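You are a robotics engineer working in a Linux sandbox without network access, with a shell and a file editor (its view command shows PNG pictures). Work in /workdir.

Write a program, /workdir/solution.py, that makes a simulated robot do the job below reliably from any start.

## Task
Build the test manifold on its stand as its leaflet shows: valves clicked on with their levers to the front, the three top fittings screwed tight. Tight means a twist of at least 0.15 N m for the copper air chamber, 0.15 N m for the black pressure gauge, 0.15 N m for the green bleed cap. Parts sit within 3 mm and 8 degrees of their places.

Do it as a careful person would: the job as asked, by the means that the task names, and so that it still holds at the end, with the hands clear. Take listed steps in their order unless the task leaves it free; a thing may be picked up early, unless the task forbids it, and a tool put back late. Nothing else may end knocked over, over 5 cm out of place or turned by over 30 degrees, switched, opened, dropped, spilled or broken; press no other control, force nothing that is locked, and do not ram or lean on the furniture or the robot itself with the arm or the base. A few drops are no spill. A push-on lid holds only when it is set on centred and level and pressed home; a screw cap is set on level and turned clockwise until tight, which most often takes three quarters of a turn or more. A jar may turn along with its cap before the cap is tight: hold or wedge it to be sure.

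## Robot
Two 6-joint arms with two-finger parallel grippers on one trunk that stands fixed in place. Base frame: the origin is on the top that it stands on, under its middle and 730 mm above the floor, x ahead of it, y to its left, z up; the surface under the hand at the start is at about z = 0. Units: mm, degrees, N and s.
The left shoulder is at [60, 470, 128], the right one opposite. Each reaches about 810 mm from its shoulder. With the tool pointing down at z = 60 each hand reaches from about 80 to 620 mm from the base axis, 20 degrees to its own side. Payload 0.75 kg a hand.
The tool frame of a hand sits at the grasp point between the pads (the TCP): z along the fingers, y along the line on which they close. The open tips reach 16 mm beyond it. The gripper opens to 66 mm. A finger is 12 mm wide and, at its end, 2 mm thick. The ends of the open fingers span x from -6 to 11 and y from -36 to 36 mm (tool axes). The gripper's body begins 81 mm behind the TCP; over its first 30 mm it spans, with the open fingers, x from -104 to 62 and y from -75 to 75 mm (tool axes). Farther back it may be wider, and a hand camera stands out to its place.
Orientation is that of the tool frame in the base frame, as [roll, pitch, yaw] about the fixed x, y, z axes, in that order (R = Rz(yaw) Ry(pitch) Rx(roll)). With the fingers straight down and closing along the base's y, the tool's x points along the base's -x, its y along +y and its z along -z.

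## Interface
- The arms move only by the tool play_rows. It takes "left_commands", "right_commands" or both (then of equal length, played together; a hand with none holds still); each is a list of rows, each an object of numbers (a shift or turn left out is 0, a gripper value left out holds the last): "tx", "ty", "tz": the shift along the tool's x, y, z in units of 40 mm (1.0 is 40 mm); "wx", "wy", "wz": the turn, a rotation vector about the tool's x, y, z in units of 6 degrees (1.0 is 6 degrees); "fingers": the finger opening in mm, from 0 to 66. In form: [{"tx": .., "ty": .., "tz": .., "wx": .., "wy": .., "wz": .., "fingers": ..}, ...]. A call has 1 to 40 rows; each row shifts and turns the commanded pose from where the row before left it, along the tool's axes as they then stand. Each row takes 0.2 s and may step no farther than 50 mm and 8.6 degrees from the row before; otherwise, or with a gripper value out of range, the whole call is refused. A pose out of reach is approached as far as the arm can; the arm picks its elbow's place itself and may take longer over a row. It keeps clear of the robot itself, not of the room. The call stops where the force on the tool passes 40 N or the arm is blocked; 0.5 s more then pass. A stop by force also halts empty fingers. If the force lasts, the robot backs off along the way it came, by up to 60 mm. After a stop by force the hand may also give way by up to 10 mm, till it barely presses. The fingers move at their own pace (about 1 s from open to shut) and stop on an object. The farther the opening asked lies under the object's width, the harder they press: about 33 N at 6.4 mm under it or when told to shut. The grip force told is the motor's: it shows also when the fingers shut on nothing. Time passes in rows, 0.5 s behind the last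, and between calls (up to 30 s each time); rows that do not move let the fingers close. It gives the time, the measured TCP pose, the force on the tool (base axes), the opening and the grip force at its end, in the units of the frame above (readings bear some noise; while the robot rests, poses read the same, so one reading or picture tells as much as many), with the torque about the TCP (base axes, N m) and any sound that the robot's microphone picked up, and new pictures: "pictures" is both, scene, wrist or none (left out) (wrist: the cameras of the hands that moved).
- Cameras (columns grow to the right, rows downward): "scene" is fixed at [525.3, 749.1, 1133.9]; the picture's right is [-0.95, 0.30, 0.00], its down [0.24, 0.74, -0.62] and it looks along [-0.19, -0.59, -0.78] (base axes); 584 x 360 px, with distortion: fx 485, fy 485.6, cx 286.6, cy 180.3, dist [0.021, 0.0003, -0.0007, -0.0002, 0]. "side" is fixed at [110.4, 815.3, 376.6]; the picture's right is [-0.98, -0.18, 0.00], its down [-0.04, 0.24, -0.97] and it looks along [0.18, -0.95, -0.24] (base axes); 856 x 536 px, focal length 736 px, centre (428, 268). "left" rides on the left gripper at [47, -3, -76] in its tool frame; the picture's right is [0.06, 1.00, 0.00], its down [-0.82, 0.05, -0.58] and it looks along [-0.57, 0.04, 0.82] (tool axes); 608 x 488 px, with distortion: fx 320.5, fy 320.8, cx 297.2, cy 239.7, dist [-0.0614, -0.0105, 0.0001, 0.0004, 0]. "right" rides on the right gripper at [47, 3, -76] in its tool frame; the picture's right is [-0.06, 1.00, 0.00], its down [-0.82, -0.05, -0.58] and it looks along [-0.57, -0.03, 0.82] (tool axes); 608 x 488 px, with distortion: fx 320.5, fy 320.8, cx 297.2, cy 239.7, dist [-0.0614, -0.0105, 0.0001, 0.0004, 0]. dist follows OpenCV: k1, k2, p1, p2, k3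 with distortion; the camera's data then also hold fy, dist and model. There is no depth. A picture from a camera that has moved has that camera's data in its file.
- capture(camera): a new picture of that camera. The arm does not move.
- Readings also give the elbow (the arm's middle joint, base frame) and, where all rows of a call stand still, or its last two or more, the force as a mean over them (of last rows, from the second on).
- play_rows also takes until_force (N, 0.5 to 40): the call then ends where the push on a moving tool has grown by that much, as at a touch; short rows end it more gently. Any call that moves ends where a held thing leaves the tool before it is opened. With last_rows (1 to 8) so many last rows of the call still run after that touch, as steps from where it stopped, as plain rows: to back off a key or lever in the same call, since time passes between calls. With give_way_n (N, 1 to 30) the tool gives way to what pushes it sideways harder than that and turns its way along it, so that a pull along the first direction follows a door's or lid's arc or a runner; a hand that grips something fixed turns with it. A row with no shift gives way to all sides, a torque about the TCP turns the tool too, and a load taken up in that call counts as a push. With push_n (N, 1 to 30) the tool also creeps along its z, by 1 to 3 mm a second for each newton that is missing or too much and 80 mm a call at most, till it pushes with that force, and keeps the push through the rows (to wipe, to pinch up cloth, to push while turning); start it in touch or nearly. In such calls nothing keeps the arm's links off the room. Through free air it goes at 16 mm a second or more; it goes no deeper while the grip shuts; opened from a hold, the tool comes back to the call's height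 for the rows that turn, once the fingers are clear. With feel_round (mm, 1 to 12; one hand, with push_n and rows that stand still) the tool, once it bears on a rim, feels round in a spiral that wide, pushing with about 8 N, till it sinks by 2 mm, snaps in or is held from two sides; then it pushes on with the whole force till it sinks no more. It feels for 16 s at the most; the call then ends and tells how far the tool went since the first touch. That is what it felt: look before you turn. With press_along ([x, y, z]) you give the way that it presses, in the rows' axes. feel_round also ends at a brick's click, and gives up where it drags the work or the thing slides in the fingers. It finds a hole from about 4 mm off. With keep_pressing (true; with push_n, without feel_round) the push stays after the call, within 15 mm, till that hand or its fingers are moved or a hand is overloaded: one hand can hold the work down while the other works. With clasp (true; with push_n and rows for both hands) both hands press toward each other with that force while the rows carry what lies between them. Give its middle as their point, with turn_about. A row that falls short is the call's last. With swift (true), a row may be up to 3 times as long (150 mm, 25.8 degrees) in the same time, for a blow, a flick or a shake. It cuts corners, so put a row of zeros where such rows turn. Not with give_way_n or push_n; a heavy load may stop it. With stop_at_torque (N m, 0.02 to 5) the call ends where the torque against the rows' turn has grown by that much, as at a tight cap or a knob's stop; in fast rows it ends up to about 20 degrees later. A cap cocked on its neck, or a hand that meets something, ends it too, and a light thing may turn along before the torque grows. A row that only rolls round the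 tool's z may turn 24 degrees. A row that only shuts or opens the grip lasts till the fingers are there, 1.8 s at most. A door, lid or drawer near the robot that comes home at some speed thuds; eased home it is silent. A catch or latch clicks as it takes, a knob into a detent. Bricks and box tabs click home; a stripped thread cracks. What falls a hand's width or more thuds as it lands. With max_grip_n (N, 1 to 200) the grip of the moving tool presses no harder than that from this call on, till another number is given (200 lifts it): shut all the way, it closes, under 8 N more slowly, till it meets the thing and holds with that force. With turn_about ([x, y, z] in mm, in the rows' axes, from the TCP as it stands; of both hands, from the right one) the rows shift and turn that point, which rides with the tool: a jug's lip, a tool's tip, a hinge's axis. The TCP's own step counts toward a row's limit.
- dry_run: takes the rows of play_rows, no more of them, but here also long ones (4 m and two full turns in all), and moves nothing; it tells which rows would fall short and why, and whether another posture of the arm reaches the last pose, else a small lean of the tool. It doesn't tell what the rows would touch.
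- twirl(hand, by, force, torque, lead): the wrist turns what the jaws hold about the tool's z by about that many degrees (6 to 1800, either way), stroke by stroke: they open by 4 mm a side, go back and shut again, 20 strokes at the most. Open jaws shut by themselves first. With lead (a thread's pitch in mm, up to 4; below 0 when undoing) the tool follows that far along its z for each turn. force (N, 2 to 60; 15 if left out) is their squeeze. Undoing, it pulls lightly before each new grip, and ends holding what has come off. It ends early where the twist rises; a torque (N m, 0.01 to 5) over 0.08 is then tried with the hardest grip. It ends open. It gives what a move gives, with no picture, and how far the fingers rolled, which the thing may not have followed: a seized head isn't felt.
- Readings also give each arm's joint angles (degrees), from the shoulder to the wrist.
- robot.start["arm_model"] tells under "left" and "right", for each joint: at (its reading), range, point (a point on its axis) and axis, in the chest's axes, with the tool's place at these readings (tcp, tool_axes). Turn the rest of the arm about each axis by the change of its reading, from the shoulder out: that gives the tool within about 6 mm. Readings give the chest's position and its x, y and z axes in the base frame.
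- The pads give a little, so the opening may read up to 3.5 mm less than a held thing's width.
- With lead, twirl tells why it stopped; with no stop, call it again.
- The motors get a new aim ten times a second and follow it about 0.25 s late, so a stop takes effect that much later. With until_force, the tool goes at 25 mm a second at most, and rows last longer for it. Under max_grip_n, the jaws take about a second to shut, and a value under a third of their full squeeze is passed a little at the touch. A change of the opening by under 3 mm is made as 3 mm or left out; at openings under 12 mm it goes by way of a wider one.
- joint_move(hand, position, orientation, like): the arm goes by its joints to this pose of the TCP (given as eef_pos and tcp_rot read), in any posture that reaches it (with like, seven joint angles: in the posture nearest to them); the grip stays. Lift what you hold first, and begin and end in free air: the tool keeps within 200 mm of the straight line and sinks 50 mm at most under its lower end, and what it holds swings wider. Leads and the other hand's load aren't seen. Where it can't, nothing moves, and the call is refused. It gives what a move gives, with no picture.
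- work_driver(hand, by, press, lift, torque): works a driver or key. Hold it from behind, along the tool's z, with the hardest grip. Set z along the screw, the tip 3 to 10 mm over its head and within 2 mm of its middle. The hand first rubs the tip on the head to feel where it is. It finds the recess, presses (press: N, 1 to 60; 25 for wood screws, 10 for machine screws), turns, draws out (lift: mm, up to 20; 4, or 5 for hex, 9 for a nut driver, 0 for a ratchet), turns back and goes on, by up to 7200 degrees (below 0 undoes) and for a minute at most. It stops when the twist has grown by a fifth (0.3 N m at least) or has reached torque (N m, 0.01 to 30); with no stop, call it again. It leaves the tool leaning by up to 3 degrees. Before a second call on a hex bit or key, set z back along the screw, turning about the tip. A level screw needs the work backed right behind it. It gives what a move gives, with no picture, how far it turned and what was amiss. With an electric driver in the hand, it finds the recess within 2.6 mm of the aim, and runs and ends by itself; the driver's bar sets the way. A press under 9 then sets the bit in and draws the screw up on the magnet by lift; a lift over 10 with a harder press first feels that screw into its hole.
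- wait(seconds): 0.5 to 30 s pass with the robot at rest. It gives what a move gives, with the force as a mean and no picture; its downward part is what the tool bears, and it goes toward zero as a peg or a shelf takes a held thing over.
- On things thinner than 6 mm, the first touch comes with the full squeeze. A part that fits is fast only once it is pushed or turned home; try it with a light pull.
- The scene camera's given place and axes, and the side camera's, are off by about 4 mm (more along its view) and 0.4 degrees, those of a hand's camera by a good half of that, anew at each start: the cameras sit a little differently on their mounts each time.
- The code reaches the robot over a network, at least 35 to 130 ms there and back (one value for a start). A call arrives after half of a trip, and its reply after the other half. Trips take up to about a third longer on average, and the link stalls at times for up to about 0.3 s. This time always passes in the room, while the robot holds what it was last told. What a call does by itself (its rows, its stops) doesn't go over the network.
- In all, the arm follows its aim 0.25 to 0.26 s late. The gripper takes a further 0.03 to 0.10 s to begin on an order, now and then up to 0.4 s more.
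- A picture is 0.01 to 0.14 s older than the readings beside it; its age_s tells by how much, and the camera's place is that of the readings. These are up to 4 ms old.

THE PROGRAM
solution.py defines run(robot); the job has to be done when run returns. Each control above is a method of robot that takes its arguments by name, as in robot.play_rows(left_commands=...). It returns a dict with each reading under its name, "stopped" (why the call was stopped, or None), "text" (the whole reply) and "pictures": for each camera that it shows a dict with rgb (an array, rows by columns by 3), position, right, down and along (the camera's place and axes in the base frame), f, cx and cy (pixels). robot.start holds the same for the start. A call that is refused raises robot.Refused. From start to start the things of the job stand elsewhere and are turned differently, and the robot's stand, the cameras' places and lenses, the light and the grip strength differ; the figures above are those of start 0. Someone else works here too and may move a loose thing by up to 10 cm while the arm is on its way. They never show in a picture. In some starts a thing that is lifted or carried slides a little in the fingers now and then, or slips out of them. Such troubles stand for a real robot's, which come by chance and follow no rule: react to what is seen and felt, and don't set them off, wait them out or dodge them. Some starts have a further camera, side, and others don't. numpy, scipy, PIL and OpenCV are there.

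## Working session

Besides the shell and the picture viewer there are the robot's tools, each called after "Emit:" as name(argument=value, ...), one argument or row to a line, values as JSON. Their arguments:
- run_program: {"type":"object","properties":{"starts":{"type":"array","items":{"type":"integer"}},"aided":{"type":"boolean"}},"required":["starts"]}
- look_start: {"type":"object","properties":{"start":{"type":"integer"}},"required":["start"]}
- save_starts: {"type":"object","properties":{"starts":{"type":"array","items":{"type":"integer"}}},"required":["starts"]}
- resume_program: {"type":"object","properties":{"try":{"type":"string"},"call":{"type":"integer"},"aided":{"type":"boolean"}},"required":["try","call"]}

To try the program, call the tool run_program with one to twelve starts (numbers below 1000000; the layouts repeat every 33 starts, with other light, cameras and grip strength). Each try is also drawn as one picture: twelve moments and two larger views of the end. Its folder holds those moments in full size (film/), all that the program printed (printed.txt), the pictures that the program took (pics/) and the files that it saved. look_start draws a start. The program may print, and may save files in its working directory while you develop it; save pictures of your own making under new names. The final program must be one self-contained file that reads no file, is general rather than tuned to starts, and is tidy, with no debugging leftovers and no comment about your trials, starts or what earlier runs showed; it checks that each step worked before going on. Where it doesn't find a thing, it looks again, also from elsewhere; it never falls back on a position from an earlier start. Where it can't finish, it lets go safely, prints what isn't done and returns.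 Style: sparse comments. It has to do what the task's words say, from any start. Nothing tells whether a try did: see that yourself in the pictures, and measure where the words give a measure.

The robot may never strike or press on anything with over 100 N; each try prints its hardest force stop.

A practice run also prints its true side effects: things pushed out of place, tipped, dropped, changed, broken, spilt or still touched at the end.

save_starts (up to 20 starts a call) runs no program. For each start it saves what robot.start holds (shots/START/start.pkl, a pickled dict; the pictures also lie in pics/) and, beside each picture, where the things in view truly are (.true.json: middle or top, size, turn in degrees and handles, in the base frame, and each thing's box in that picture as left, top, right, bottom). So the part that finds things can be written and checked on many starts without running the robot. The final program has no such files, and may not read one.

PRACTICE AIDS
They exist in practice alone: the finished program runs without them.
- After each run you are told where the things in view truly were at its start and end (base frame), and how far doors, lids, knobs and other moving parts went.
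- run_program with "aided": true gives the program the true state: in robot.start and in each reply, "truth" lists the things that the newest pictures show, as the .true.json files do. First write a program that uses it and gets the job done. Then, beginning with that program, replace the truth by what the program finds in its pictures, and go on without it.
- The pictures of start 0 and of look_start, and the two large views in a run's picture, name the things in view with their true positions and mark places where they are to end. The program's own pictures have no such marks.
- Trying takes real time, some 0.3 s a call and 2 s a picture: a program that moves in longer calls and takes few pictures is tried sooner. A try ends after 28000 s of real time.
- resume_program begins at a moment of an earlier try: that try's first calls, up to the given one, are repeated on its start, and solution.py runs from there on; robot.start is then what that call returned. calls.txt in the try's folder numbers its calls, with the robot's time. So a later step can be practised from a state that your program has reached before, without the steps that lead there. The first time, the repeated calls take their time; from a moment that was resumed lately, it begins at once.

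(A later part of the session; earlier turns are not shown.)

Emit:
run_program(
  starts=[121,123,124,125,126,127,128,129,130,131,132,150],
  aided=false,
)

```text
start 121: the program ran to its end; ended at 2081 s after 1016 calls; force stops 1, the hardest at 40 N; side effects: none; picture: runs/044_start121/film.png
truly, at the start (base frame, mm): copper pipe middle [507.0, 216.0, 62.0], turned -99.0 degrees; copper pipe middle [452.0, 224.0, 62.0], turned -99.0 degrees; copper pipe middle [397.0, 233.0, 62.0], turned -99.0 degrees; foam pipe sleeve middle [215.0, 34.0, 27.0], turned 76.0 degrees; foam pipe sleeve middle [158.0, 201.0, 27.0], turned 165.0 degrees; brass header middle [277.0, -240.0, 24.0], turned -35.0 degrees; red shut-off valve middle [370.0, 170.0, 26.0], turned 111.0 degrees; yellow shut-off valve middle [190.0, 91.0, 14.0], turned -12.0 degrees; blue shut-off valve middle [479.0, 137.0, 47.0], turned -99.0 degrees; copper air chamber middle [390.0, -119.0, 26.0], turned 160.0 degrees; black pressure gauge middle [497.0, -352.0, 31.0], turned 163.0 degrees; green bleed cap middle [181.0, -104.0, 14.0], turned 90.0 degrees; pipe peg board middle [388.0, 194.0, 15.0], turned -99.0 degrees; owners label middle [470.0, 385.0, 75.0], turned -90.0 degrees; blue touch-up pot middle [355.0, 375.0, 24.0], turned -90.0 degrees; red key box middle [260.0, 375.0, 15.0], turned -87.0 degrees
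truly, at the end (base frame, mm): copper pipe middle [360.0, -170.0, 130.0], turned 35.0 degrees; copper pipe middle [360.0, -90.0, 130.0], turned -125.0 degrees; copper pipe middle [360.0, -10.0, 130.0], turned -127.0 degrees; foam pipe sleeve middle [360.0, -10.0, 127.0], turned 89.0 degrees; foam pipe sleeve middle [360.0, -170.0, 127.0], turned 144.0 degrees; brass header middle [360.0, -90.0, 192.0], turned -90.0 degrees; red shut-off valve middle [354.0, -10.0, 65.0], turned -92.0 degrees; yellow shut-off valve middle [354.0, -90.0, 65.0], turned -91.0 degrees; blue shut-off valve middle [353.0, -170.0, 65.0], turned -91.0 degrees; copper air chamber middle [360.0, -10.0, 251.0], turned 88.0 degrees; black pressure gauge middle [360.0, -90.0, 231.0], turned -86.0 degrees; green bleed cap middle [360.0, -170.0, 226.0], turned 115.0 degrees; red key box middle [260.0, 375.0, 15.0], turned -87.0 degrees; blue touch-up pot middle [355.0, 375.0, 24.0], turned -90.0 degrees; yellow knob box middle [260.0, 465.0, 18.0], turned -87.0 degrees; green touch-up pot middle [355.0, 465.0, 24.0], turned -90.0 degrees
Something was heard to fall
Mishap: the chamber slipped out
The red valve has clicked on
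The yellow valve has clicked on
Something was heard to fall
Mishap: the blue slipped out
The blue valve has clicked on
Mishap: the left arm was stopped: stopped in row 4 (left hand): the arm was blocked; the commanded pose is now the measured one
Mishap: the left arm was stopped: stopped in row 4 (left hand): the arm was blocked; the commanded pose is now the measured one
Mishap: the left arm was stopped: stopped in row 9 (left hand): the force on the tool passed its limit at 40 N (the readings are from after the stop); the commanded pose is now the measured one
Mishap: the header has slid in the fingers
Mishap: the header has slid in the fingers
The cap finds no thread
The cap is tight: 0.22 N m
Mishap: the gauge is not where it was
The gauge is tight: 0.24 N m
The chamber is tight: 0.22 N m

start 123: the program ran to its end; ended at 1897 s after 929 calls; force stops 0; side effects: none; picture: runs/044_start123/film.png
truly, at the start (base frame, mm): copper pipe middle [458.0, 163.0, 62.0], turned -109.0 degrees; copper pipe middle [405.0, 181.0, 62.0], turned -109.0 degrees; copper pipe middle [352.0, 199.0, 62.0], turned -109.0 degrees; foam pipe sleeve middle [552.0, 174.0, 27.0], turned 149.0 degrees; foam pipe sleeve middle [250.0, -124.0, 27.0], turned 150.0 degrees; brass header middle [307.0, -442.0, 44.0], turned 83.0 degrees; red shut-off valve middle [279.0, 117.0, 26.0], turned -129.0 degrees; yellow shut-off valve middle [154.0, 150.0, 14.0], turned -30.0 degrees; blue shut-off valve middle [462.0, 57.0, 23.0], turned -49.0 degrees; copper air chamber middle [368.0, -281.0, 13.0], turned 98.0 degrees; black pressure gauge middle [509.0, -372.0, 31.0], turned 173.0 degrees; green bleed cap middle [530.0, -281.0, 15.0], turned -97.0 degrees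; pipe peg board middle [337.0, 162.0, 15.0], turned -109.0 degrees; owners label middle [470.0, 385.0, 75.0], turned -90.0 degrees; blue touch-up pot middle [355.0, 375.0, 24.0], turned -90.0 degrees; red key box middle [260.0, 375.0, 15.0], turned -87.0 degrees
truly, at the end (base frame, mm): copper pipe middle [359.0, -170.0, 130.0], turned 56.0 degrees; copper pipe middle [360.0, -10.0, 130.0], turned -125.0 degrees; copper pipe middle [360.0, -90.0, 130.0], turned -125.0 degrees; foam pipe sleeve middle [359.0, -169.0, 127.0], turned 153.0 degrees; foam pipe sleeve middle [360.0, -9.0, 127.0], turned 138.0 degrees; brass header middle [359.0, -90.0, 192.0], turned -90.0 degrees; red shut-off valve middle [354.0, -10.0, 65.0], turned -91.0 degrees; yellow shut-off valve middle [354.0, -90.0, 65.0], turned -91.0 degrees; blue shut-off valve middle [353.0, -170.0, 65.0], turned -91.0 degrees; copper air chamber middle [359.0, -10.0, 251.0], turned -45.0 degrees; black pressure gauge middle [359.0, -90.0, 231.0], turned 159.0 degrees; green bleed cap middle [359.0, -170.0, 226.0], turned -14.0 degrees; red key box middle [260.0, 375.0, 15.0], turned -87.0 degrees; blue touch-up pot middle [355.0, 375.0, 24.0], turned -90.0 degrees; yellow knob box middle [260.0, 465.0, 18.0], turned -87.0 degrees; fittings peg board middle [373.0, -370.0, 11.0], turned -83.0 degrees
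The red valve has clicked on
The yellow valve has clicked on
The blue valve has clicked on
The cap finds no thread
The cap is tight: 0.23 N m
The gauge is tight: 0.21 N m
The chamber is tight: 0.22 N m

start 124: the program ran to its end; ended at 1545 s after 759 calls; force stops 0; side effects: none; picture: runs/044_start124/film.png
truly, at the start (base frame, mm): copper pipe middle [508.0, 214.0, 62.0], turned -89.0 degrees; copper pipe middle [452.0, 213.0, 62.0], turned -89.0 degrees; copper pipe middle [396.0, 213.0, 62.0], turned -89.0 degrees; foam pipe sleeve middle [188.0, -31.0, 27.0], turned 87.0 degrees; foam pipe sleeve middle [192.0, 228.0, 27.0], turned -30.0 degrees; brass header middle [272.0, -203.0, 22.0], turned 113.0 degrees; red shut-off valve middle [417.0, 131.0, 47.0], turned -89.0 degrees; yellow shut-off valve middle [269.0, 125.0, 27.0], turned 4.0 degrees; blue shut-off valve middle [492.0, 132.0, 47.0], turned -89.0 degrees; copper air chamber middle [231.0, -321.0, 25.0], turned 72.0 degrees; black pressure gauge middle [366.0, -424.0, 19.0], turned 128.0 degrees; green bleed cap middle [221.0, -93.0, 14.0], turned -99.0 degrees; pipe peg board middle [393.0, 173.0, 15.0], turned -89.0 degrees; fittings peg board middle [363.0, -314.0, 11.0], turned -88.0 degrees; blue touch-up pot middle [355.0, 375.0, 24.0], turned -90.0 degrees; red key box middle [260.0, 375.0, 15.0], turned -87.0 degrees
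truly, at the end (base frame, mm): copper pipe middle [360.0, -170.0, 130.0], turned 55.0 degrees; copper pipe middle [360.0, -90.0, 130.0], turned -123.0 degrees; copper pipe middle [360.0, -10.0, 130.0], turned -100.0 degrees; foam pipe sleeve middle [360.0, -10.0, 127.0], turned 56.0 degrees; foam pipe sleeve middle [359.0, -170.0, 127.0], turned -65.0 degrees; brass header middle [360.0, -90.0, 192.0], turned -90.0 degrees; red shut-off valve middle [354.0, -10.0, 65.0], turned -89.0 degrees; yellow shut-off valve middle [354.0, -90.0, 65.0], turned -89.0 degrees; blue shut-off valve middle [353.0, -170.0, 65.0], turned -92.0 degrees; copper air chamber middle [360.0, -10.0, 251.0], turned -95.0 degrees; black pressure gauge middle [360.0, -90.0, 231.0], turned -68.0 degrees; green bleed cap middle [359.0, -170.0, 226.0], turned -24.0 degrees; red key box middle [260.0, 375.0, 15.0], turned -87.0 degrees; blue touch-up pot middle [355.0, 375.0, 24.0], turned -90.0 degrees; yellow knob box middle [260.0, 465.0, 18.0], turned -87.0 degrees; green touch-up pot middle [355.0, 465.0, 24.0], turned -90.0 degrees
The red valve has clicked on
The yellow valve has clicked on
The blue valve has clicked on
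The cap is tight: 0.23 N m
Mishap: the gauge was missed
The gauge is tight: 0.23 N m
The chamber is tight: 0.21 N m

start 125: the program ran to its end; ended at 1585 s after 778 calls; force stops 0; side effects: none; picture: runs/044_start125/film.png
truly, at the start (base frame, mm): copper pipe middle [492.0, 215.0, 62.0], turned -92.0 degrees; copper pipe middle [436.0, 217.0, 62.0], turned -92.0 degrees; copper pipe middle [380.0, 219.0, 62.0], turned -92.0 degrees; foam pipe sleeve middle [190.0, 136.0, 27.0], turned -27.0 degrees; foam pipe sleeve middle [288.0, -36.0, 27.0], turned 79.0 degrees; brass header middle [190.0, -157.0, 14.0], turned 67.0 degrees; red shut-off valve middle [397.0, 136.0, 47.0], turned -92.0 degrees; yellow shut-off valve middle [324.0, 148.0, 26.0], turned -40.0 degrees; blue shut-off valve middle [472.0, 133.0, 47.0], turned -92.0 degrees; copper air chamber middle [499.0, -274.0, 25.0], turned 114.0 degrees; black pressure gauge middle [388.0, -113.0, 31.0], turned -7.0 degrees; green bleed cap middle [472.0, -443.0, 14.0], turned 147.0 degrees; pipe peg board middle [375.0, 179.0, 15.0], turned -92.0 degrees; fittings peg board middle [356.0, -312.0, 11.0], turned -86.0 degrees; blue touch-up pot middle [355.0, 375.0, 24.0], turned -90.0 degrees; owners label middle [470.0, 385.0, 75.0], turned -90.0 degrees
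truly, at the end (base frame, mm): copper pipe middle [359.0, -170.0, 130.0], turned 33.0 degrees; copper pipe middle [360.0, -90.0, 130.0], turned -124.0 degrees; copper pipe middle [360.0, -10.0, 130.0], turned -103.0 degrees; foam pipe sleeve middle [359.0, -169.0, 127.0], turned -67.0 degrees; foam pipe sleeve middle [360.0, -10.0, 127.0], turned 55.0 degrees; brass header middle [360.0, -90.0, 192.0], turned -90.0 degrees; red shut-off valve middle [354.0, -10.0, 65.0], turned -91.0 degrees; yellow shut-off valve middle [354.0, -90.0, 65.0], turned -90.0 degrees; blue shut-off valve middle [353.0, -170.0, 65.0], turned -91.0 degrees; copper air chamber middle [360.0, -9.0, 251.0], turned -106.0 degrees; black pressure gauge middle [359.0, -89.0, 231.0], turned 34.0 degrees; green bleed cap middle [359.0, -169.0, 226.0], turned -149.0 degrees; red key box middle [260.0, 375.0, 15.0], turned -87.0 degrees; blue touch-up pot middle [355.0, 375.0, 24.0], turned -90.0 degrees; yellow knob box middle [260.0, 465.0, 18.0], turned -87.0 degrees; green touch-up pot middle [355.0, 465.0, 24.0], turned -90.0 degrees
The red valve has clicked on
The yellow valve has clicked on
Mishap: the blue slipped out
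The blue valve has clicked on
Mishap: the blue is not in its place
The cap is tight: 0.21 N m
The gauge is tight: 0.24 N m
The chamber is tight: 0.24 N m

start 126: the program ran to its end; ended at 1736 s after 875 calls; force stops 0; side effects: none; picture: runs/044_start126/film.png
truly, at the start (base frame, mm): copper pipe middle [440.0, 177.0, 62.0], turned -90.0 degrees; copper pipe middle [384.0, 176.0, 62.0], turned -90.0 degrees; copper pipe middle [328.0, 176.0, 62.0], turned -90.0 degrees; foam pipe sleeve middle [196.0, -9.0, 27.0], turned 5.0 degrees; foam pipe sleeve middle [219.0, 250.0, 27.0], turned 12.0 degrees; brass header middle [398.0, -225.0, 32.0], turned -178.0 degrees; red shut-off valve middle [349.0, 94.0, 47.0], turned -90.0 degrees; yellow shut-off valve middle [163.0, 95.0, 20.0], turned 131.0 degrees; blue shut-off valve middle [460.0, 102.0, 27.0], turned -152.0 degrees; copper air chamber middle [240.0, -263.0, 25.0], turned -102.0 degrees; black pressure gauge middle [344.0, -48.0, 31.0], turned 34.0 degrees; green bleed cap middle [335.0, -438.0, 14.0], turned 69.0 degrees; pipe peg board middle [325.0, 136.0, 15.0], turned -90.0 degrees; fittings peg board middle [370.0, -325.0, 11.0], turned -90.0 degrees; blue touch-up pot middle [355.0, 375.0, 24.0], turned -90.0 degrees; owners label middle [470.0, 385.0, 75.0], turned -90.0 degrees
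truly, at the end (base frame, mm): copper pipe middle [360.0, -170.0, 130.0], turned 34.0 degrees; copper pipe middle [360.0, -90.0, 130.0], turned -109.0 degrees; copper pipe middle [360.0, -10.0, 130.0], turned -102.0 degrees; foam pipe sleeve middle [360.0, -10.0, 127.0], turned 7.0 degrees; foam pipe sleeve middle [359.0, -170.0, 127.0], turned 29.0 degrees; brass header middle [360.0, -90.0, 192.0], turned -90.0 degrees; red shut-off valve middle [354.0, -10.0, 65.0], turned -90.0 degrees; yellow shut-off valve middle [354.0, -90.0, 65.0], turned -89.0 degrees; blue shut-off valve middle [353.0, -170.0, 65.0], turned -90.0 degrees; copper air chamber middle [360.0, -10.0, 251.0], turned -133.0 degrees; black pressure gauge middle [360.0, -90.0, 231.0], turned 96.0 degrees; green bleed cap middle [360.0, -170.0, 226.0], turned 78.0 degrees; red key box middle [260.0, 375.0, 15.0], turned -87.0 degrees; blue touch-up pot middle [355.0, 375.0, 24.0], turned -90.0 degrees; yellow knob box middle [260.0, 465.0, 18.0], turned -87.0 degrees; green touch-up pot middle [355.0, 465.0, 24.0], turned -90.0 degrees
The red valve has clicked on
The yellow valve has clicked on
Mishap: the yellow is not in its place
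The blue valve has clicked on
Mishap: the right hand met something
The cap finds no thread
The cap is tight: 0.22 N m
The gauge is tight: 0.22 N m
The chamber is tight: 0.25 N m

start 127: the program ran to its end; ended at 1657 s after 799 calls; force stops 0; side effects: none; picture: runs/044_start127/film.png
truly, at the start (base frame, mm): copper pipe middle [393.0, 238.0, 62.0], turned -73.0 degrees; copper pipe middle [339.0, 221.0, 62.0], turned -73.0 degrees; copper pipe middle [286.0, 205.0, 62.0], turned -73.0 degrees; foam pipe sleeve middle [148.0, 246.0, 16.0], turned 19.0 degrees; foam pipe sleeve middle [260.0, -76.0, 27.0], turned 123.0 degrees; brass header middle [375.0, -457.0, 32.0], turned -161.0 degrees; red shut-off valve middle [349.0, 94.0, 22.0], turned -85.0 degrees; yellow shut-off valve middle [154.0, 60.0, 19.0], turned -121.0 degrees; blue shut-off valve middle [401.0, 155.0, 47.0], turned -73.0 degrees; copper air chamber middle [480.0, -228.0, 18.0], turned -174.0 degrees; black pressure gauge middle [247.0, -174.0, 19.0], turned 21.0 degrees; green bleed cap middle [497.0, -95.0, 14.0], turned 44.0 degrees; pipe peg board middle [295.0, 166.0, 15.0], turned -73.0 degrees; blue touch-up pot middle [355.0, 375.0, 24.0], turned -90.0 degrees; owners label middle [470.0, 385.0, 75.0], turned -90.0 degrees; red key box middle [260.0, 375.0, 15.0], turned -87.0 degrees
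truly, at the end (base frame, mm): copper pipe middle [359.0, -170.0, 130.0], turned 11.0 degrees; copper pipe middle [360.0, -90.0, 130.0], turned -12.0 degrees; copper pipe middle [360.0, -10.0, 130.0], turned -80.0 degrees; foam pipe sleeve middle [358.0, -169.0, 127.0], turned -94.0 degrees; foam pipe sleeve middle [360.0, -10.0, 127.0], turned 126.0 degrees; brass header middle [359.0, -90.0, 192.0], turned -90.0 degrees; red shut-off valve middle [354.0, -10.0, 65.0], turned -91.0 degrees; yellow shut-off valve middle [354.0, -90.0, 65.0], turned -90.0 degrees; blue shut-off valve middle [353.0, -170.0, 65.0], turned -91.0 degrees; copper air chamber middle [359.0, -10.0, 251.0], turned -169.0 degrees; black pressure gauge middle [358.0, -90.0, 231.0], turned -8.0 degrees; green bleed cap middle [358.0, -170.0, 226.0], turned -13.0 degrees; red key box middle [260.0, 375.0, 15.0], turned -87.0 degrees; yellow knob box middle [260.0, 465.0, 18.0], turned -87.0 degrees; blue touch-up pot middle [355.0, 375.0, 24.0], turned -90.0 degrees; green touch-up pot middle [355.0, 465.0, 24.0], turned -90.0 degrees
Mishap: things have moved
The red valve has clicked on
The yellow valve has clicked on
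The blue valve has clicked on
Mishap: the sleeve 2 has slid in the fingers
The cap is tight: 0.21 N m
The gauge is tight: 0.25 N m
The chamber is tight: 0.21 N m

start 128: the program ran to its end; ended at 1804 s after 922 calls; force stops 0; side effects: none; picture: runs/044_start128/film.png
truly, at the start (base frame, mm): copper pipe middle [516.0, 154.0, 62.0], turned -97.0 degrees; copper pipe middle [460.0, 161.0, 62.0], turned -97.0 degrees; copper pipe middle [405.0, 169.0, 62.0], turned -97.0 degrees; foam pipe sleeve middle [180.0, 153.0, 27.0], turned 42.0 degrees; foam pipe sleeve middle [450.0, 22.0, 27.0], turned 83.0 degrees; brass header middle [190.0, -311.0, 39.0], turned 116.0 degrees; red shut-off valve middle [367.0, 69.0, 26.0], turned -44.0 degrees; yellow shut-off valve middle [258.0, 72.0, 22.0], turned -82.0 degrees; blue shut-off valve middle [459.0, 80.0, 26.0], turned 146.0 degrees; copper air chamber middle [509.0, -149.0, 14.0], turned -75.0 degrees; black pressure gauge middle [271.0, -24.0, 19.0], turned -19.0 degrees; green bleed cap middle [391.0, -289.0, 26.0], turned -150.0 degrees; pipe peg board middle [397.0, 129.0, 15.0], turned -97.0 degrees; fittings peg board middle [380.0, -355.0, 11.0], turned -108.0 degrees; blue touch-up pot middle [355.0, 375.0, 24.0], turned -90.0 degrees; leaflet middle [664.0, -90.0, 133.0], turned -90.0 degrees
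truly, at the end (base frame, mm): copper pipe middle [360.0, -170.0, 130.0], turned 35.0 degrees; copper pipe middle [360.0, -90.0, 130.0], turned -124.0 degrees; copper pipe middle [360.0, -10.0, 130.0], turned -125.0 degrees; foam pipe sleeve middle [359.0, -170.0, 127.0], turned -41.0 degrees; foam pipe sleeve middle [361.0, -10.0, 127.0], turned 1.0 degrees; brass header middle [360.0, -90.0, 192.0], turned -90.0 degrees; red shut-off valve middle [354.0, -10.0, 65.0], turned -89.0 degrees; yellow shut-off valve middle [354.0, -90.0, 65.0], turned -90.0 degrees; blue shut-off valve middle [353.0, -170.0, 65.0], turned -89.0 degrees; copper air chamber middle [360.0, -10.0, 251.0], turned 34.0 degrees; black pressure gauge middle [360.0, -90.0, 231.0], turned -41.0 degrees; green bleed cap middle [360.0, -170.0, 226.0], turned 81.0 degrees; red key box middle [260.0, 375.0, 15.0], turned -87.0 degrees; blue touch-up pot middle [355.0, 375.0, 24.0], turned -90.0 degrees; yellow knob box middle [260.0, 465.0, 18.0], turned -87.0 degrees; green touch-up pot middle [355.0, 465.0, 24.0], turned -90.0 degrees
The red valve has clicked on
Mishap: the red is not in its place
The yellow valve has clicked on
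The blue valve has clicked on
Mishap: the blue is not in its place
Mishap: the sleeve 1 is not where it was
Mishap: the right hand met something
The cap finds no thread
The cap is tight: 0.26 N m
The gauge is tight: 0.23 N m
The chamber is tight: 0.23 N m

start 129: the program ran to its end; ended at 2137 s after 996 calls; force stops 0; side effects: none; picture: runs/044_start129/film.png
truly, at the start (base frame, mm): copper pipe middle [432.0, 154.0, 62.0], turned -78.0 degrees; copper pipe middle [378.0, 142.0, 62.0], turned -78.0 degrees; copper pipe middle [323.0, 131.0, 62.0], turned -78.0 degrees; foam pipe sleeve middle [329.0, -57.0, 29.0], turned 34.0 degrees; foam pipe sleeve middle [241.0, 107.0, 39.0], turned -14.0 degrees; brass header middle [323.0, -179.0, 44.0], turned -140.0 degrees; red shut-off valve middle [374.0, 27.0, 26.0], turned 17.0 degrees; yellow shut-off valve middle [210.0, 14.0, 26.0], turned 172.0 degrees; blue shut-off valve middle [481.0, 48.0, 22.0], turned -64.0 degrees; copper air chamber middle [262.0, -290.0, 14.0], turned 124.0 degrees; black pressure gauge middle [452.0, -468.0, 31.0], turned -52.0 degrees; green bleed cap middle [164.0, -383.0, 14.0], turned 129.0 degrees; pipe peg board middle [328.0, 91.0, 15.0], turned -78.0 degrees; blue touch-up pot middle [355.0, 275.0, 24.0], turned -90.0 degrees; owners label middle [470.0, 285.0, 75.0], turned -90.0 degrees; red key box middle [260.0, 275.0, 15.0], turned -87.0 degrees
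truly, at the end (base frame, mm): copper pipe middle [360.0, -270.0, 130.0], turned 34.0 degrees; copper pipe middle [360.0, -190.0, 130.0], turned 9.0 degrees; copper pipe middle [360.0, -110.0, 130.0], turned -102.0 degrees; foam pipe sleeve middle [360.0, -110.0, 127.0], turned 85.0 degrees; foam pipe sleeve middle [360.0, -270.0, 127.0], turned -49.0 degrees; brass header middle [359.0, -191.0, 192.0], turned -90.0 degrees; red shut-off valve middle [353.0, -110.0, 65.0], turned -92.0 degrees; yellow shut-off valve middle [354.0, -190.0, 65.0], turned -92.0 degrees; blue shut-off valve middle [354.0, -270.0, 65.0], turned -91.0 degrees; copper air chamber middle [359.0, -111.0, 251.0], turned 5.0 degrees; black pressure gauge middle [359.0, -191.0, 231.0], turned -27.0 degrees; green bleed cap middle [359.0, -271.0, 226.0], turned 120.0 degrees; yellow knob box middle [260.0, 365.0, 18.0], turned -87.0 degrees; red key box middle [260.0, 275.0, 15.0], turned -87.0 degrees; green touch-up pot middle [355.0, 365.0, 24.0], turned -90.0 degrees; blue touch-up pot middle [355.0, 275.0, 24.0], turned -90.0 degrees
Mishap: the red slipped out
The red valve has clicked on
The yellow valve has clicked on
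Mishap: the blue slipped out
The blue valve has clicked on
Mishap: the right hand met something
Mishap: the header is not in its place
The cap finds no thread
The cap is tight: 0.22 N m
The gauge is tight: 0.27 N m
Something was heard to fall
Mishap: the chamber slipped out
The chamber is tight: 0.25 N m

start 130: the program ran to its end; ended at 1739 s after 855 calls; force stops 0; side effects: none; picture: runs/044_start130/film.png
truly, at the start (base frame, mm): copper pipe middle [399.0, 183.0, 62.0], turned -87.0 degrees; copper pipe middle [343.0, 180.0, 62.0], turned -87.0 degrees; copper pipe middle [287.0, 177.0, 62.0], turned -87.0 degrees; foam pipe sleeve middle [431.0, 14.0, 16.0], turned 14.0 degrees; foam pipe sleeve middle [421.0, 282.0, 27.0], turned -37.0 degrees; brass header middle [212.0, -204.0, 32.0], turned 47.0 degrees; red shut-off valve middle [298.0, 85.0, 26.0], turned -16.0 degrees; yellow shut-off valve middle [115.0, 69.0, 18.0], turned -149.0 degrees; blue shut-off valve middle [386.0, 100.0, 47.0], turned -87.0 degrees; copper air chamber middle [389.0, -151.0, 26.0], turned -76.0 degrees; black pressure gauge middle [267.0, -461.0, 19.0], turned -112.0 degrees; green bleed cap middle [492.0, -87.0, 14.0], turned -16.0 degrees; pipe peg board middle [286.0, 137.0, 15.0], turned -87.0 degrees; blue touch-up pot middle [355.0, 375.0, 24.0], turned -90.0 degrees; red key box middle [260.0, 375.0, 15.0], turned -87.0 degrees; owners label middle [470.0, 385.0, 75.0], turned -90.0 degrees
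truly, at the end (base frame, mm): copper pipe middle [360.0, -170.0, 130.0], turned 10.0 degrees; copper pipe middle [360.0, -10.0, 130.0], turned -100.0 degrees; copper pipe middle [360.0, -90.0, 130.0], turned -103.0 degrees; foam pipe sleeve middle [360.0, -10.0, 127.0], turned -153.0 degrees; foam pipe sleeve middle [359.0, -170.0, 127.0], turned 45.0 degrees; brass header middle [359.0, -90.0, 192.0], turned -90.0 degrees; red shut-off valve middle [354.0, -10.0, 65.0], turned -91.0 degrees; yellow shut-off valve middle [354.0, -90.0, 65.0], turned -90.0 degrees; blue shut-off valve middle [353.0, -169.0, 65.0], turned -92.0 degrees; copper air chamber middle [359.0, -10.0, 251.0], turned 94.0 degrees; black pressure gauge middle [359.0, -90.0, 231.0], turned 12.0 degrees; green bleed cap middle [359.0, -170.0, 226.0], turned -114.0 degrees; red key box middle [260.0, 375.0, 15.0], turned -87.0 degrees; blue touch-up pot middle [355.0, 375.0, 24.0], turned -90.0 degrees; yellow knob box middle [260.0, 465.0, 18.0], turned -87.0 degrees; green touch-up pot middle [355.0, 465.0, 24.0], turned -90.0 degrees
The red valve has clicked on
The yellow valve has clicked on
The blue valve has clicked on
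Mishap: the sleeve 1 is not seen in the hand
The cap finds no thread
The cap is tight: 0.25 N m
The gauge is tight: 0.24 N m
The chamber is tight: 0.22 N m

start 131: the program ran to its end; ended at 2078 s after 1054 calls; force stops 0; side effects: none; picture: runs/044_start131/film.png
truly, at the start (base frame, mm): copper pipe middle [390.0, 219.0, 62.0], turned -80.0 degrees; copper pipe middle [335.0, 209.0, 62.0], turned -80.0 degrees; copper pipe middle [280.0, 199.0, 62.0], turned -80.0 degrees; foam pipe sleeve middle [210.0, 23.0, 27.0], turned 101.0 degrees; foam pipe sleeve middle [182.0, -64.0, 27.0], turned -57.0 degrees; brass header middle [397.0, -63.0, 44.0], turned 81.0 degrees; red shut-off valve middle [315.0, 122.0, 47.0], turned -80.0 degrees; yellow shut-off valve middle [207.0, 112.0, 47.0], turned -30.0 degrees; blue shut-off valve middle [388.0, 135.0, 47.0], turned -80.0 degrees; copper air chamber middle [482.0, -448.0, 14.0], turned 104.0 degrees; black pressure gauge middle [252.0, -412.0, 19.0], turned 163.0 degrees; green bleed cap middle [242.0, -225.0, 14.0], turned -148.0 degrees; pipe peg board middle [284.0, 159.0, 15.0], turned -80.0 degrees; fittings peg board middle [370.0, -325.0, 11.0], turned -90.0 degrees; blue touch-up pot middle [355.0, 375.0, 24.0], turned -90.0 degrees; owners label middle [470.0, 385.0, 75.0], turned -90.0 degrees
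truly, at the end (base frame, mm): copper pipe middle [359.0, -170.0, 130.0], turned 34.0 degrees; copper pipe middle [360.0, -90.0, 130.0], turned -103.0 degrees; copper pipe middle [360.0, -10.0, 130.0], turned -101.0 degrees; foam pipe sleeve middle [361.0, -10.0, 127.0], turned 89.0 degrees; foam pipe sleeve middle [359.0, -170.0, 127.0], turned -94.0 degrees; brass header middle [359.0, -90.0, 192.0], turned -90.0 degrees; red shut-off valve middle [354.0, -10.0, 65.0], turned -90.0 degrees; yellow shut-off valve middle [354.0, -90.0, 65.0], turned -92.0 degrees; blue shut-off valve middle [353.0, -170.0, 65.0], turned -91.0 degrees; copper air chamber middle [360.0, -10.0, 251.0], turned 36.0 degrees; black pressure gauge middle [359.0, -90.0, 231.0], turned -72.0 degrees; green bleed cap middle [359.0, -170.0, 226.0], turned 166.0 degrees; red key box middle [260.0, 375.0, 15.0], turned -87.0 degrees; blue touch-up pot middle [355.0, 375.0, 24.0], turned -90.0 degrees; yellow knob box middle [260.0, 465.0, 18.0], turned -87.0 degrees; green touch-up pot middle [355.0, 465.0, 24.0], turned -90.0 degrees
The red valve has clicked on
The yellow valve has clicked on
The blue valve has clicked on
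Mishap: the blue is not in its place
The cap finds no thread
Mishap: the header is not seen in the hand
Mishap: the header is not seen in the hand
Mishap: the header is not in its place
Something was heard to fall
Mishap: the cap slipped out
The cap is tight: 0.24 N m
The gauge is tight: 0.24 N m
The chamber is tight: 0.23 N m

start 132: the program ran to its end; ended at 1828 s after 890 calls; force stops 0; side effects: none; picture: runs/044_start132/film.png
truly, at the start (base frame, mm): copper pipe middle [498.0, 239.0, 62.0], turned -81.0 degrees; copper pipe middle [443.0, 230.0, 62.0], turned -81.0 degrees; copper pipe middle [388.0, 221.0, 62.0], turned -81.0 degrees; foam pipe sleeve middle [174.0, 25.0, 27.0], turned 79.0 degrees; foam pipe sleeve middle [325.0, 137.0, 39.0], turned 22.0 degrees; brass header middle [332.0, -225.0, 44.0], turned 87.0 degrees; red shut-off valve middle [381.0, 143.0, 26.0], turned -135.0 degrees; yellow shut-off valve middle [174.0, 132.0, 14.0], turned -6.0 degrees; blue shut-off valve middle [495.0, 155.0, 47.0], turned -81.0 degrees; copper air chamber middle [561.0, -380.0, 14.0], turned 143.0 degrees; black pressure gauge middle [430.0, -406.0, 19.0], turned 121.0 degrees; green bleed cap middle [186.0, -380.0, 14.0], turned 79.0 degrees; pipe peg board middle [391.0, 181.0, 15.0], turned -81.0 degrees; fittings peg board middle [333.0, -322.0, 11.0], turned -79.0 degrees; blue touch-up pot middle [355.0, 375.0, 24.0], turned -90.0 degrees; owners label middle [470.0, 385.0, 75.0], turned -90.0 degrees
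truly, at the end (base frame, mm): copper pipe middle [360.0, -170.0, 130.0], turned 50.0 degrees; copper pipe middle [360.0, -90.0, 130.0], turned -102.0 degrees; copper pipe middle [360.0, -10.0, 130.0], turned -116.0 degrees; foam pipe sleeve middle [359.0, -170.0, 127.0], turned 38.0 degrees; foam pipe sleeve middle [360.0, -10.0, 127.0], turned 29.0 degrees; brass header middle [360.0, -89.0, 192.0], turned -90.0 degrees; red shut-off valve middle [354.0, -10.0, 65.0], turned -90.0 degrees; yellow shut-off valve middle [354.0, -90.0, 65.0], turned -90.0 degrees; blue shut-off valve middle [353.0, -170.0, 65.0], turned -90.0 degrees; copper air chamber middle [360.0, -9.0, 251.0], turned 57.0 degrees; black pressure gauge middle [360.0, -89.0, 231.0], turned 98.0 degrees; green bleed cap middle [360.0, -169.0, 226.0], turned 63.0 degrees; red key box middle [260.0, 375.0, 15.0], turned -87.0 degrees; blue touch-up pot middle [355.0, 375.0, 24.0], turned -90.0 degrees; yellow knob box middle [260.0, 465.0, 18.0], turned -87.0 degrees; fittings peg board middle [333.0, -322.0, 11.0], turned -79.0 degrees
The red valve has clicked on
The yellow valve has clicked on
The blue valve has clicked on
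The cap finds no thread
The cap is tight: 0.22 N m
The gauge is tight: 0.25 N m
The chamber is tight: 0.26 N m

start 150: the program ran to its end; ended at 1558 s after 729 calls; force stops 0; side effects: none; picture: runs/044_start150/film.png
truly, at the start (base frame, mm): copper pipe middle [423.0, 151.0, 62.0], turned -101.0 degrees; copper pipe middle [368.0, 161.0, 62.0], turned -101.0 degrees; copper pipe middle [313.0, 171.0, 62.0], turned -101.0 degrees; foam pipe sleeve middle [183.0, -82.0, 27.0], turned 142.0 degrees; foam pipe sleeve middle [214.0, -130.0, 16.0], turned 82.0 degrees; brass header middle [352.0, -321.0, 44.0], turned -101.0 degrees; red shut-off valve middle [296.0, 90.0, 26.0], turned -72.0 degrees; yellow shut-off valve middle [143.0, 131.0, 17.0], turned 171.0 degrees; blue shut-off valve middle [447.0, 53.0, 21.0], turned -29.0 degrees; copper air chamber middle [440.0, -239.0, 14.0], turned 70.0 degrees; black pressure gauge middle [444.0, -396.0, 31.0], turned -109.0 degrees; green bleed cap middle [462.0, -149.0, 14.0], turned -157.0 degrees; pipe peg board middle [303.0, 132.0, 15.0], turned -101.0 degrees; fittings peg board middle [313.0, -392.0, 11.0], turned -92.0 degrees; leaflet middle [609.0, -169.0, 133.0], turned -90.0 degrees; owners label middle [420.0, 335.0, 75.0], turned -90.0 degrees
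truly, at the end (base frame, mm): copper pipe middle [310.0, -220.0, 130.0], turned 33.0 degrees; copper pipe middle [310.0, -140.0, 130.0], turned 32.0 degrees; copper pipe middle [310.0, -60.0, 130.0], turned -125.0 degrees; foam pipe sleeve middle [310.0, -60.0, 127.0], turned 102.0 degrees; foam pipe sleeve middle [309.0, -220.0, 127.0], turned -107.0 degrees; brass header middle [309.0, -140.0, 192.0], turned -90.0 degrees; red shut-off valve middle [304.0, -60.0, 65.0], turned -90.0 degrees; yellow shut-off valve middle [304.0, -140.0, 65.0], turned -91.0 degrees; blue shut-off valve middle [303.0, -220.0, 65.0], turned -90.0 degrees; copper air chamber middle [309.0, -60.0, 251.0], turned -118.0 degrees; black pressure gauge middle [309.0, -140.0, 231.0], turned -36.0 degrees; green bleed cap middle [309.0, -220.0, 226.0], turned -14.0 degrees; red key box middle [210.0, 325.0, 15.0], turned -87.0 degrees; blue touch-up pot middle [305.0, 325.0, 24.0], turned -90.0 degrees; yellow knob box middle [210.0, 415.0, 18.0], turned -87.0 degrees; green touch-up pot middle [305.0, 415.0, 24.0], turned -90.0 degrees
The red valve has clicked on
The yellow valve has clicked on
The blue valve has clicked on
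The cap is tight: 0.22 N m
The gauge is tight: 0.23 N m
The chamber is tight: 0.23 N m
Mishap: no free way
```

View /workdir/runs/044_start150/film.png

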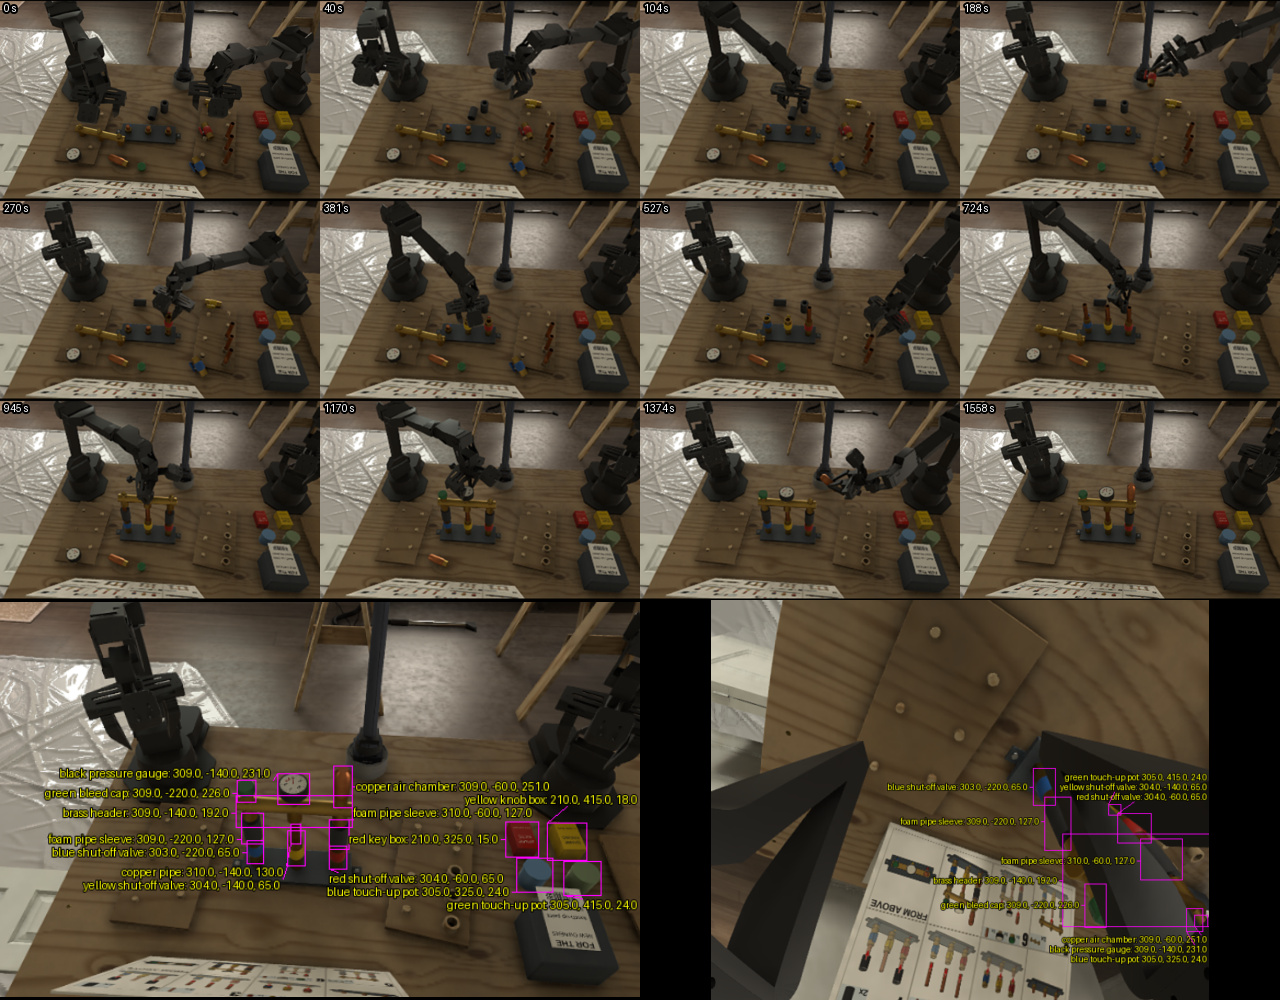

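View /workdir/runs/044_start121/film.png

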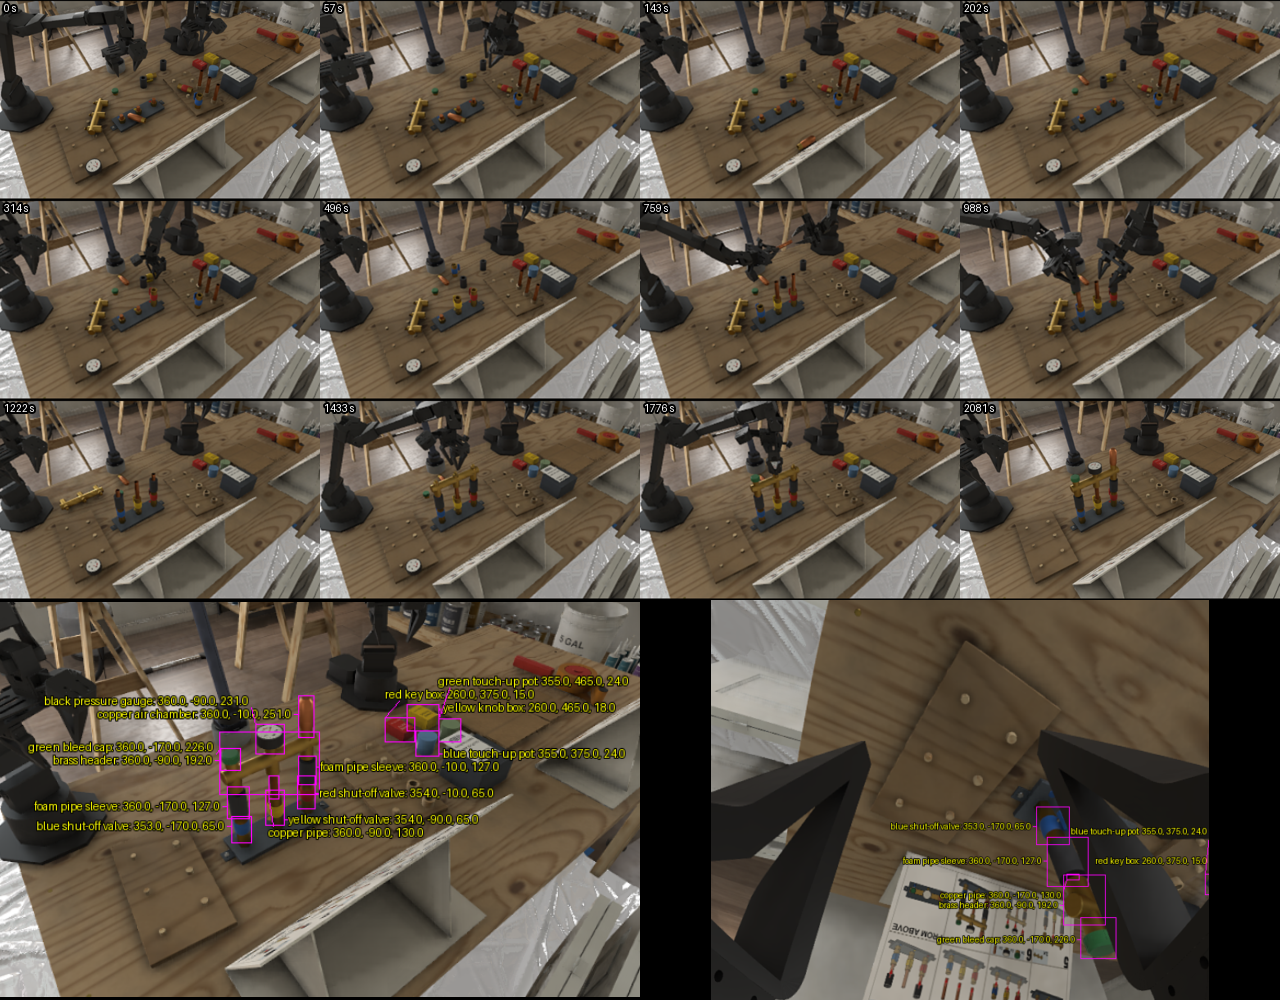

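```bash
cd /workdir; cmp solution.py runs/044_start150/solution.py && echo same; grep -n -i "stop\|block" runs/044_start121/calls.txt | head; ls runs/044_start121/film; tail -5 runs/044_start150/calls.txt
```

```text
same
00_0s.png
01_57s.png
02_143s.png
03_202s.png
04_314s.png
05_496s.png
06_759s.png
07_988s.png
08_1222s.png
09_1433s.png
10_1776s.png
11_2081s.png
725 1547.5 s play_rows
726 1548.3 s play_rows
727 1551.2 s play_rows
728 1552.0 s play_rows
729 1557.5 s play_rows
```

```bash
cd /workdir; python - <<'EOF'
import cv2,glob,numpy as np
d='runs/044_start121/'
T={int(l.split()[0]):float(l.split()[1]) for l in open(d+'calls.txt')}
fs=sorted((f for f in glob.glob(d+'pics/*.png') if '/000_' not in f),key=lambda f:int(f.split('/')[-1].split('_')[0]))
ims=[]
for f in fs:
    n=int(f.split('/')[-1].split('_')[0])
    if 560<T.get(n,0)<1130:
        im=cv2.resize(cv2.imread(f),None,fx=.36,fy=.36,interpolation=cv2.INTER_AREA);cv2.putText(im,'%s %ds'%(f.split('/')[-1][:5],T[n]),(3,14),0,.45,(255,255,255),1);ims.append(im)
while len(ims)%8: ims.append(0*ims[0])
cv2.imwrite('v/m.png',np.vstack([np.hstack(ims[i:i+8]) for i in range(0,len(ims),8)]));print(len(ims))
EOF
python -m py_compile solution.py && echo ok; grep -nE "open\(|import |start ?[0-9]" solution.py
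```

```text
56
ok
3:import collections
4:import contextlib
5:import functools
6:import itertools
7:import math
9:import cv2
10:import numpy as np
11:from scipy import ndimage
12:from scipy.spatial import ConvexHull
13:from scipy.spatial.transform import Rotation
```

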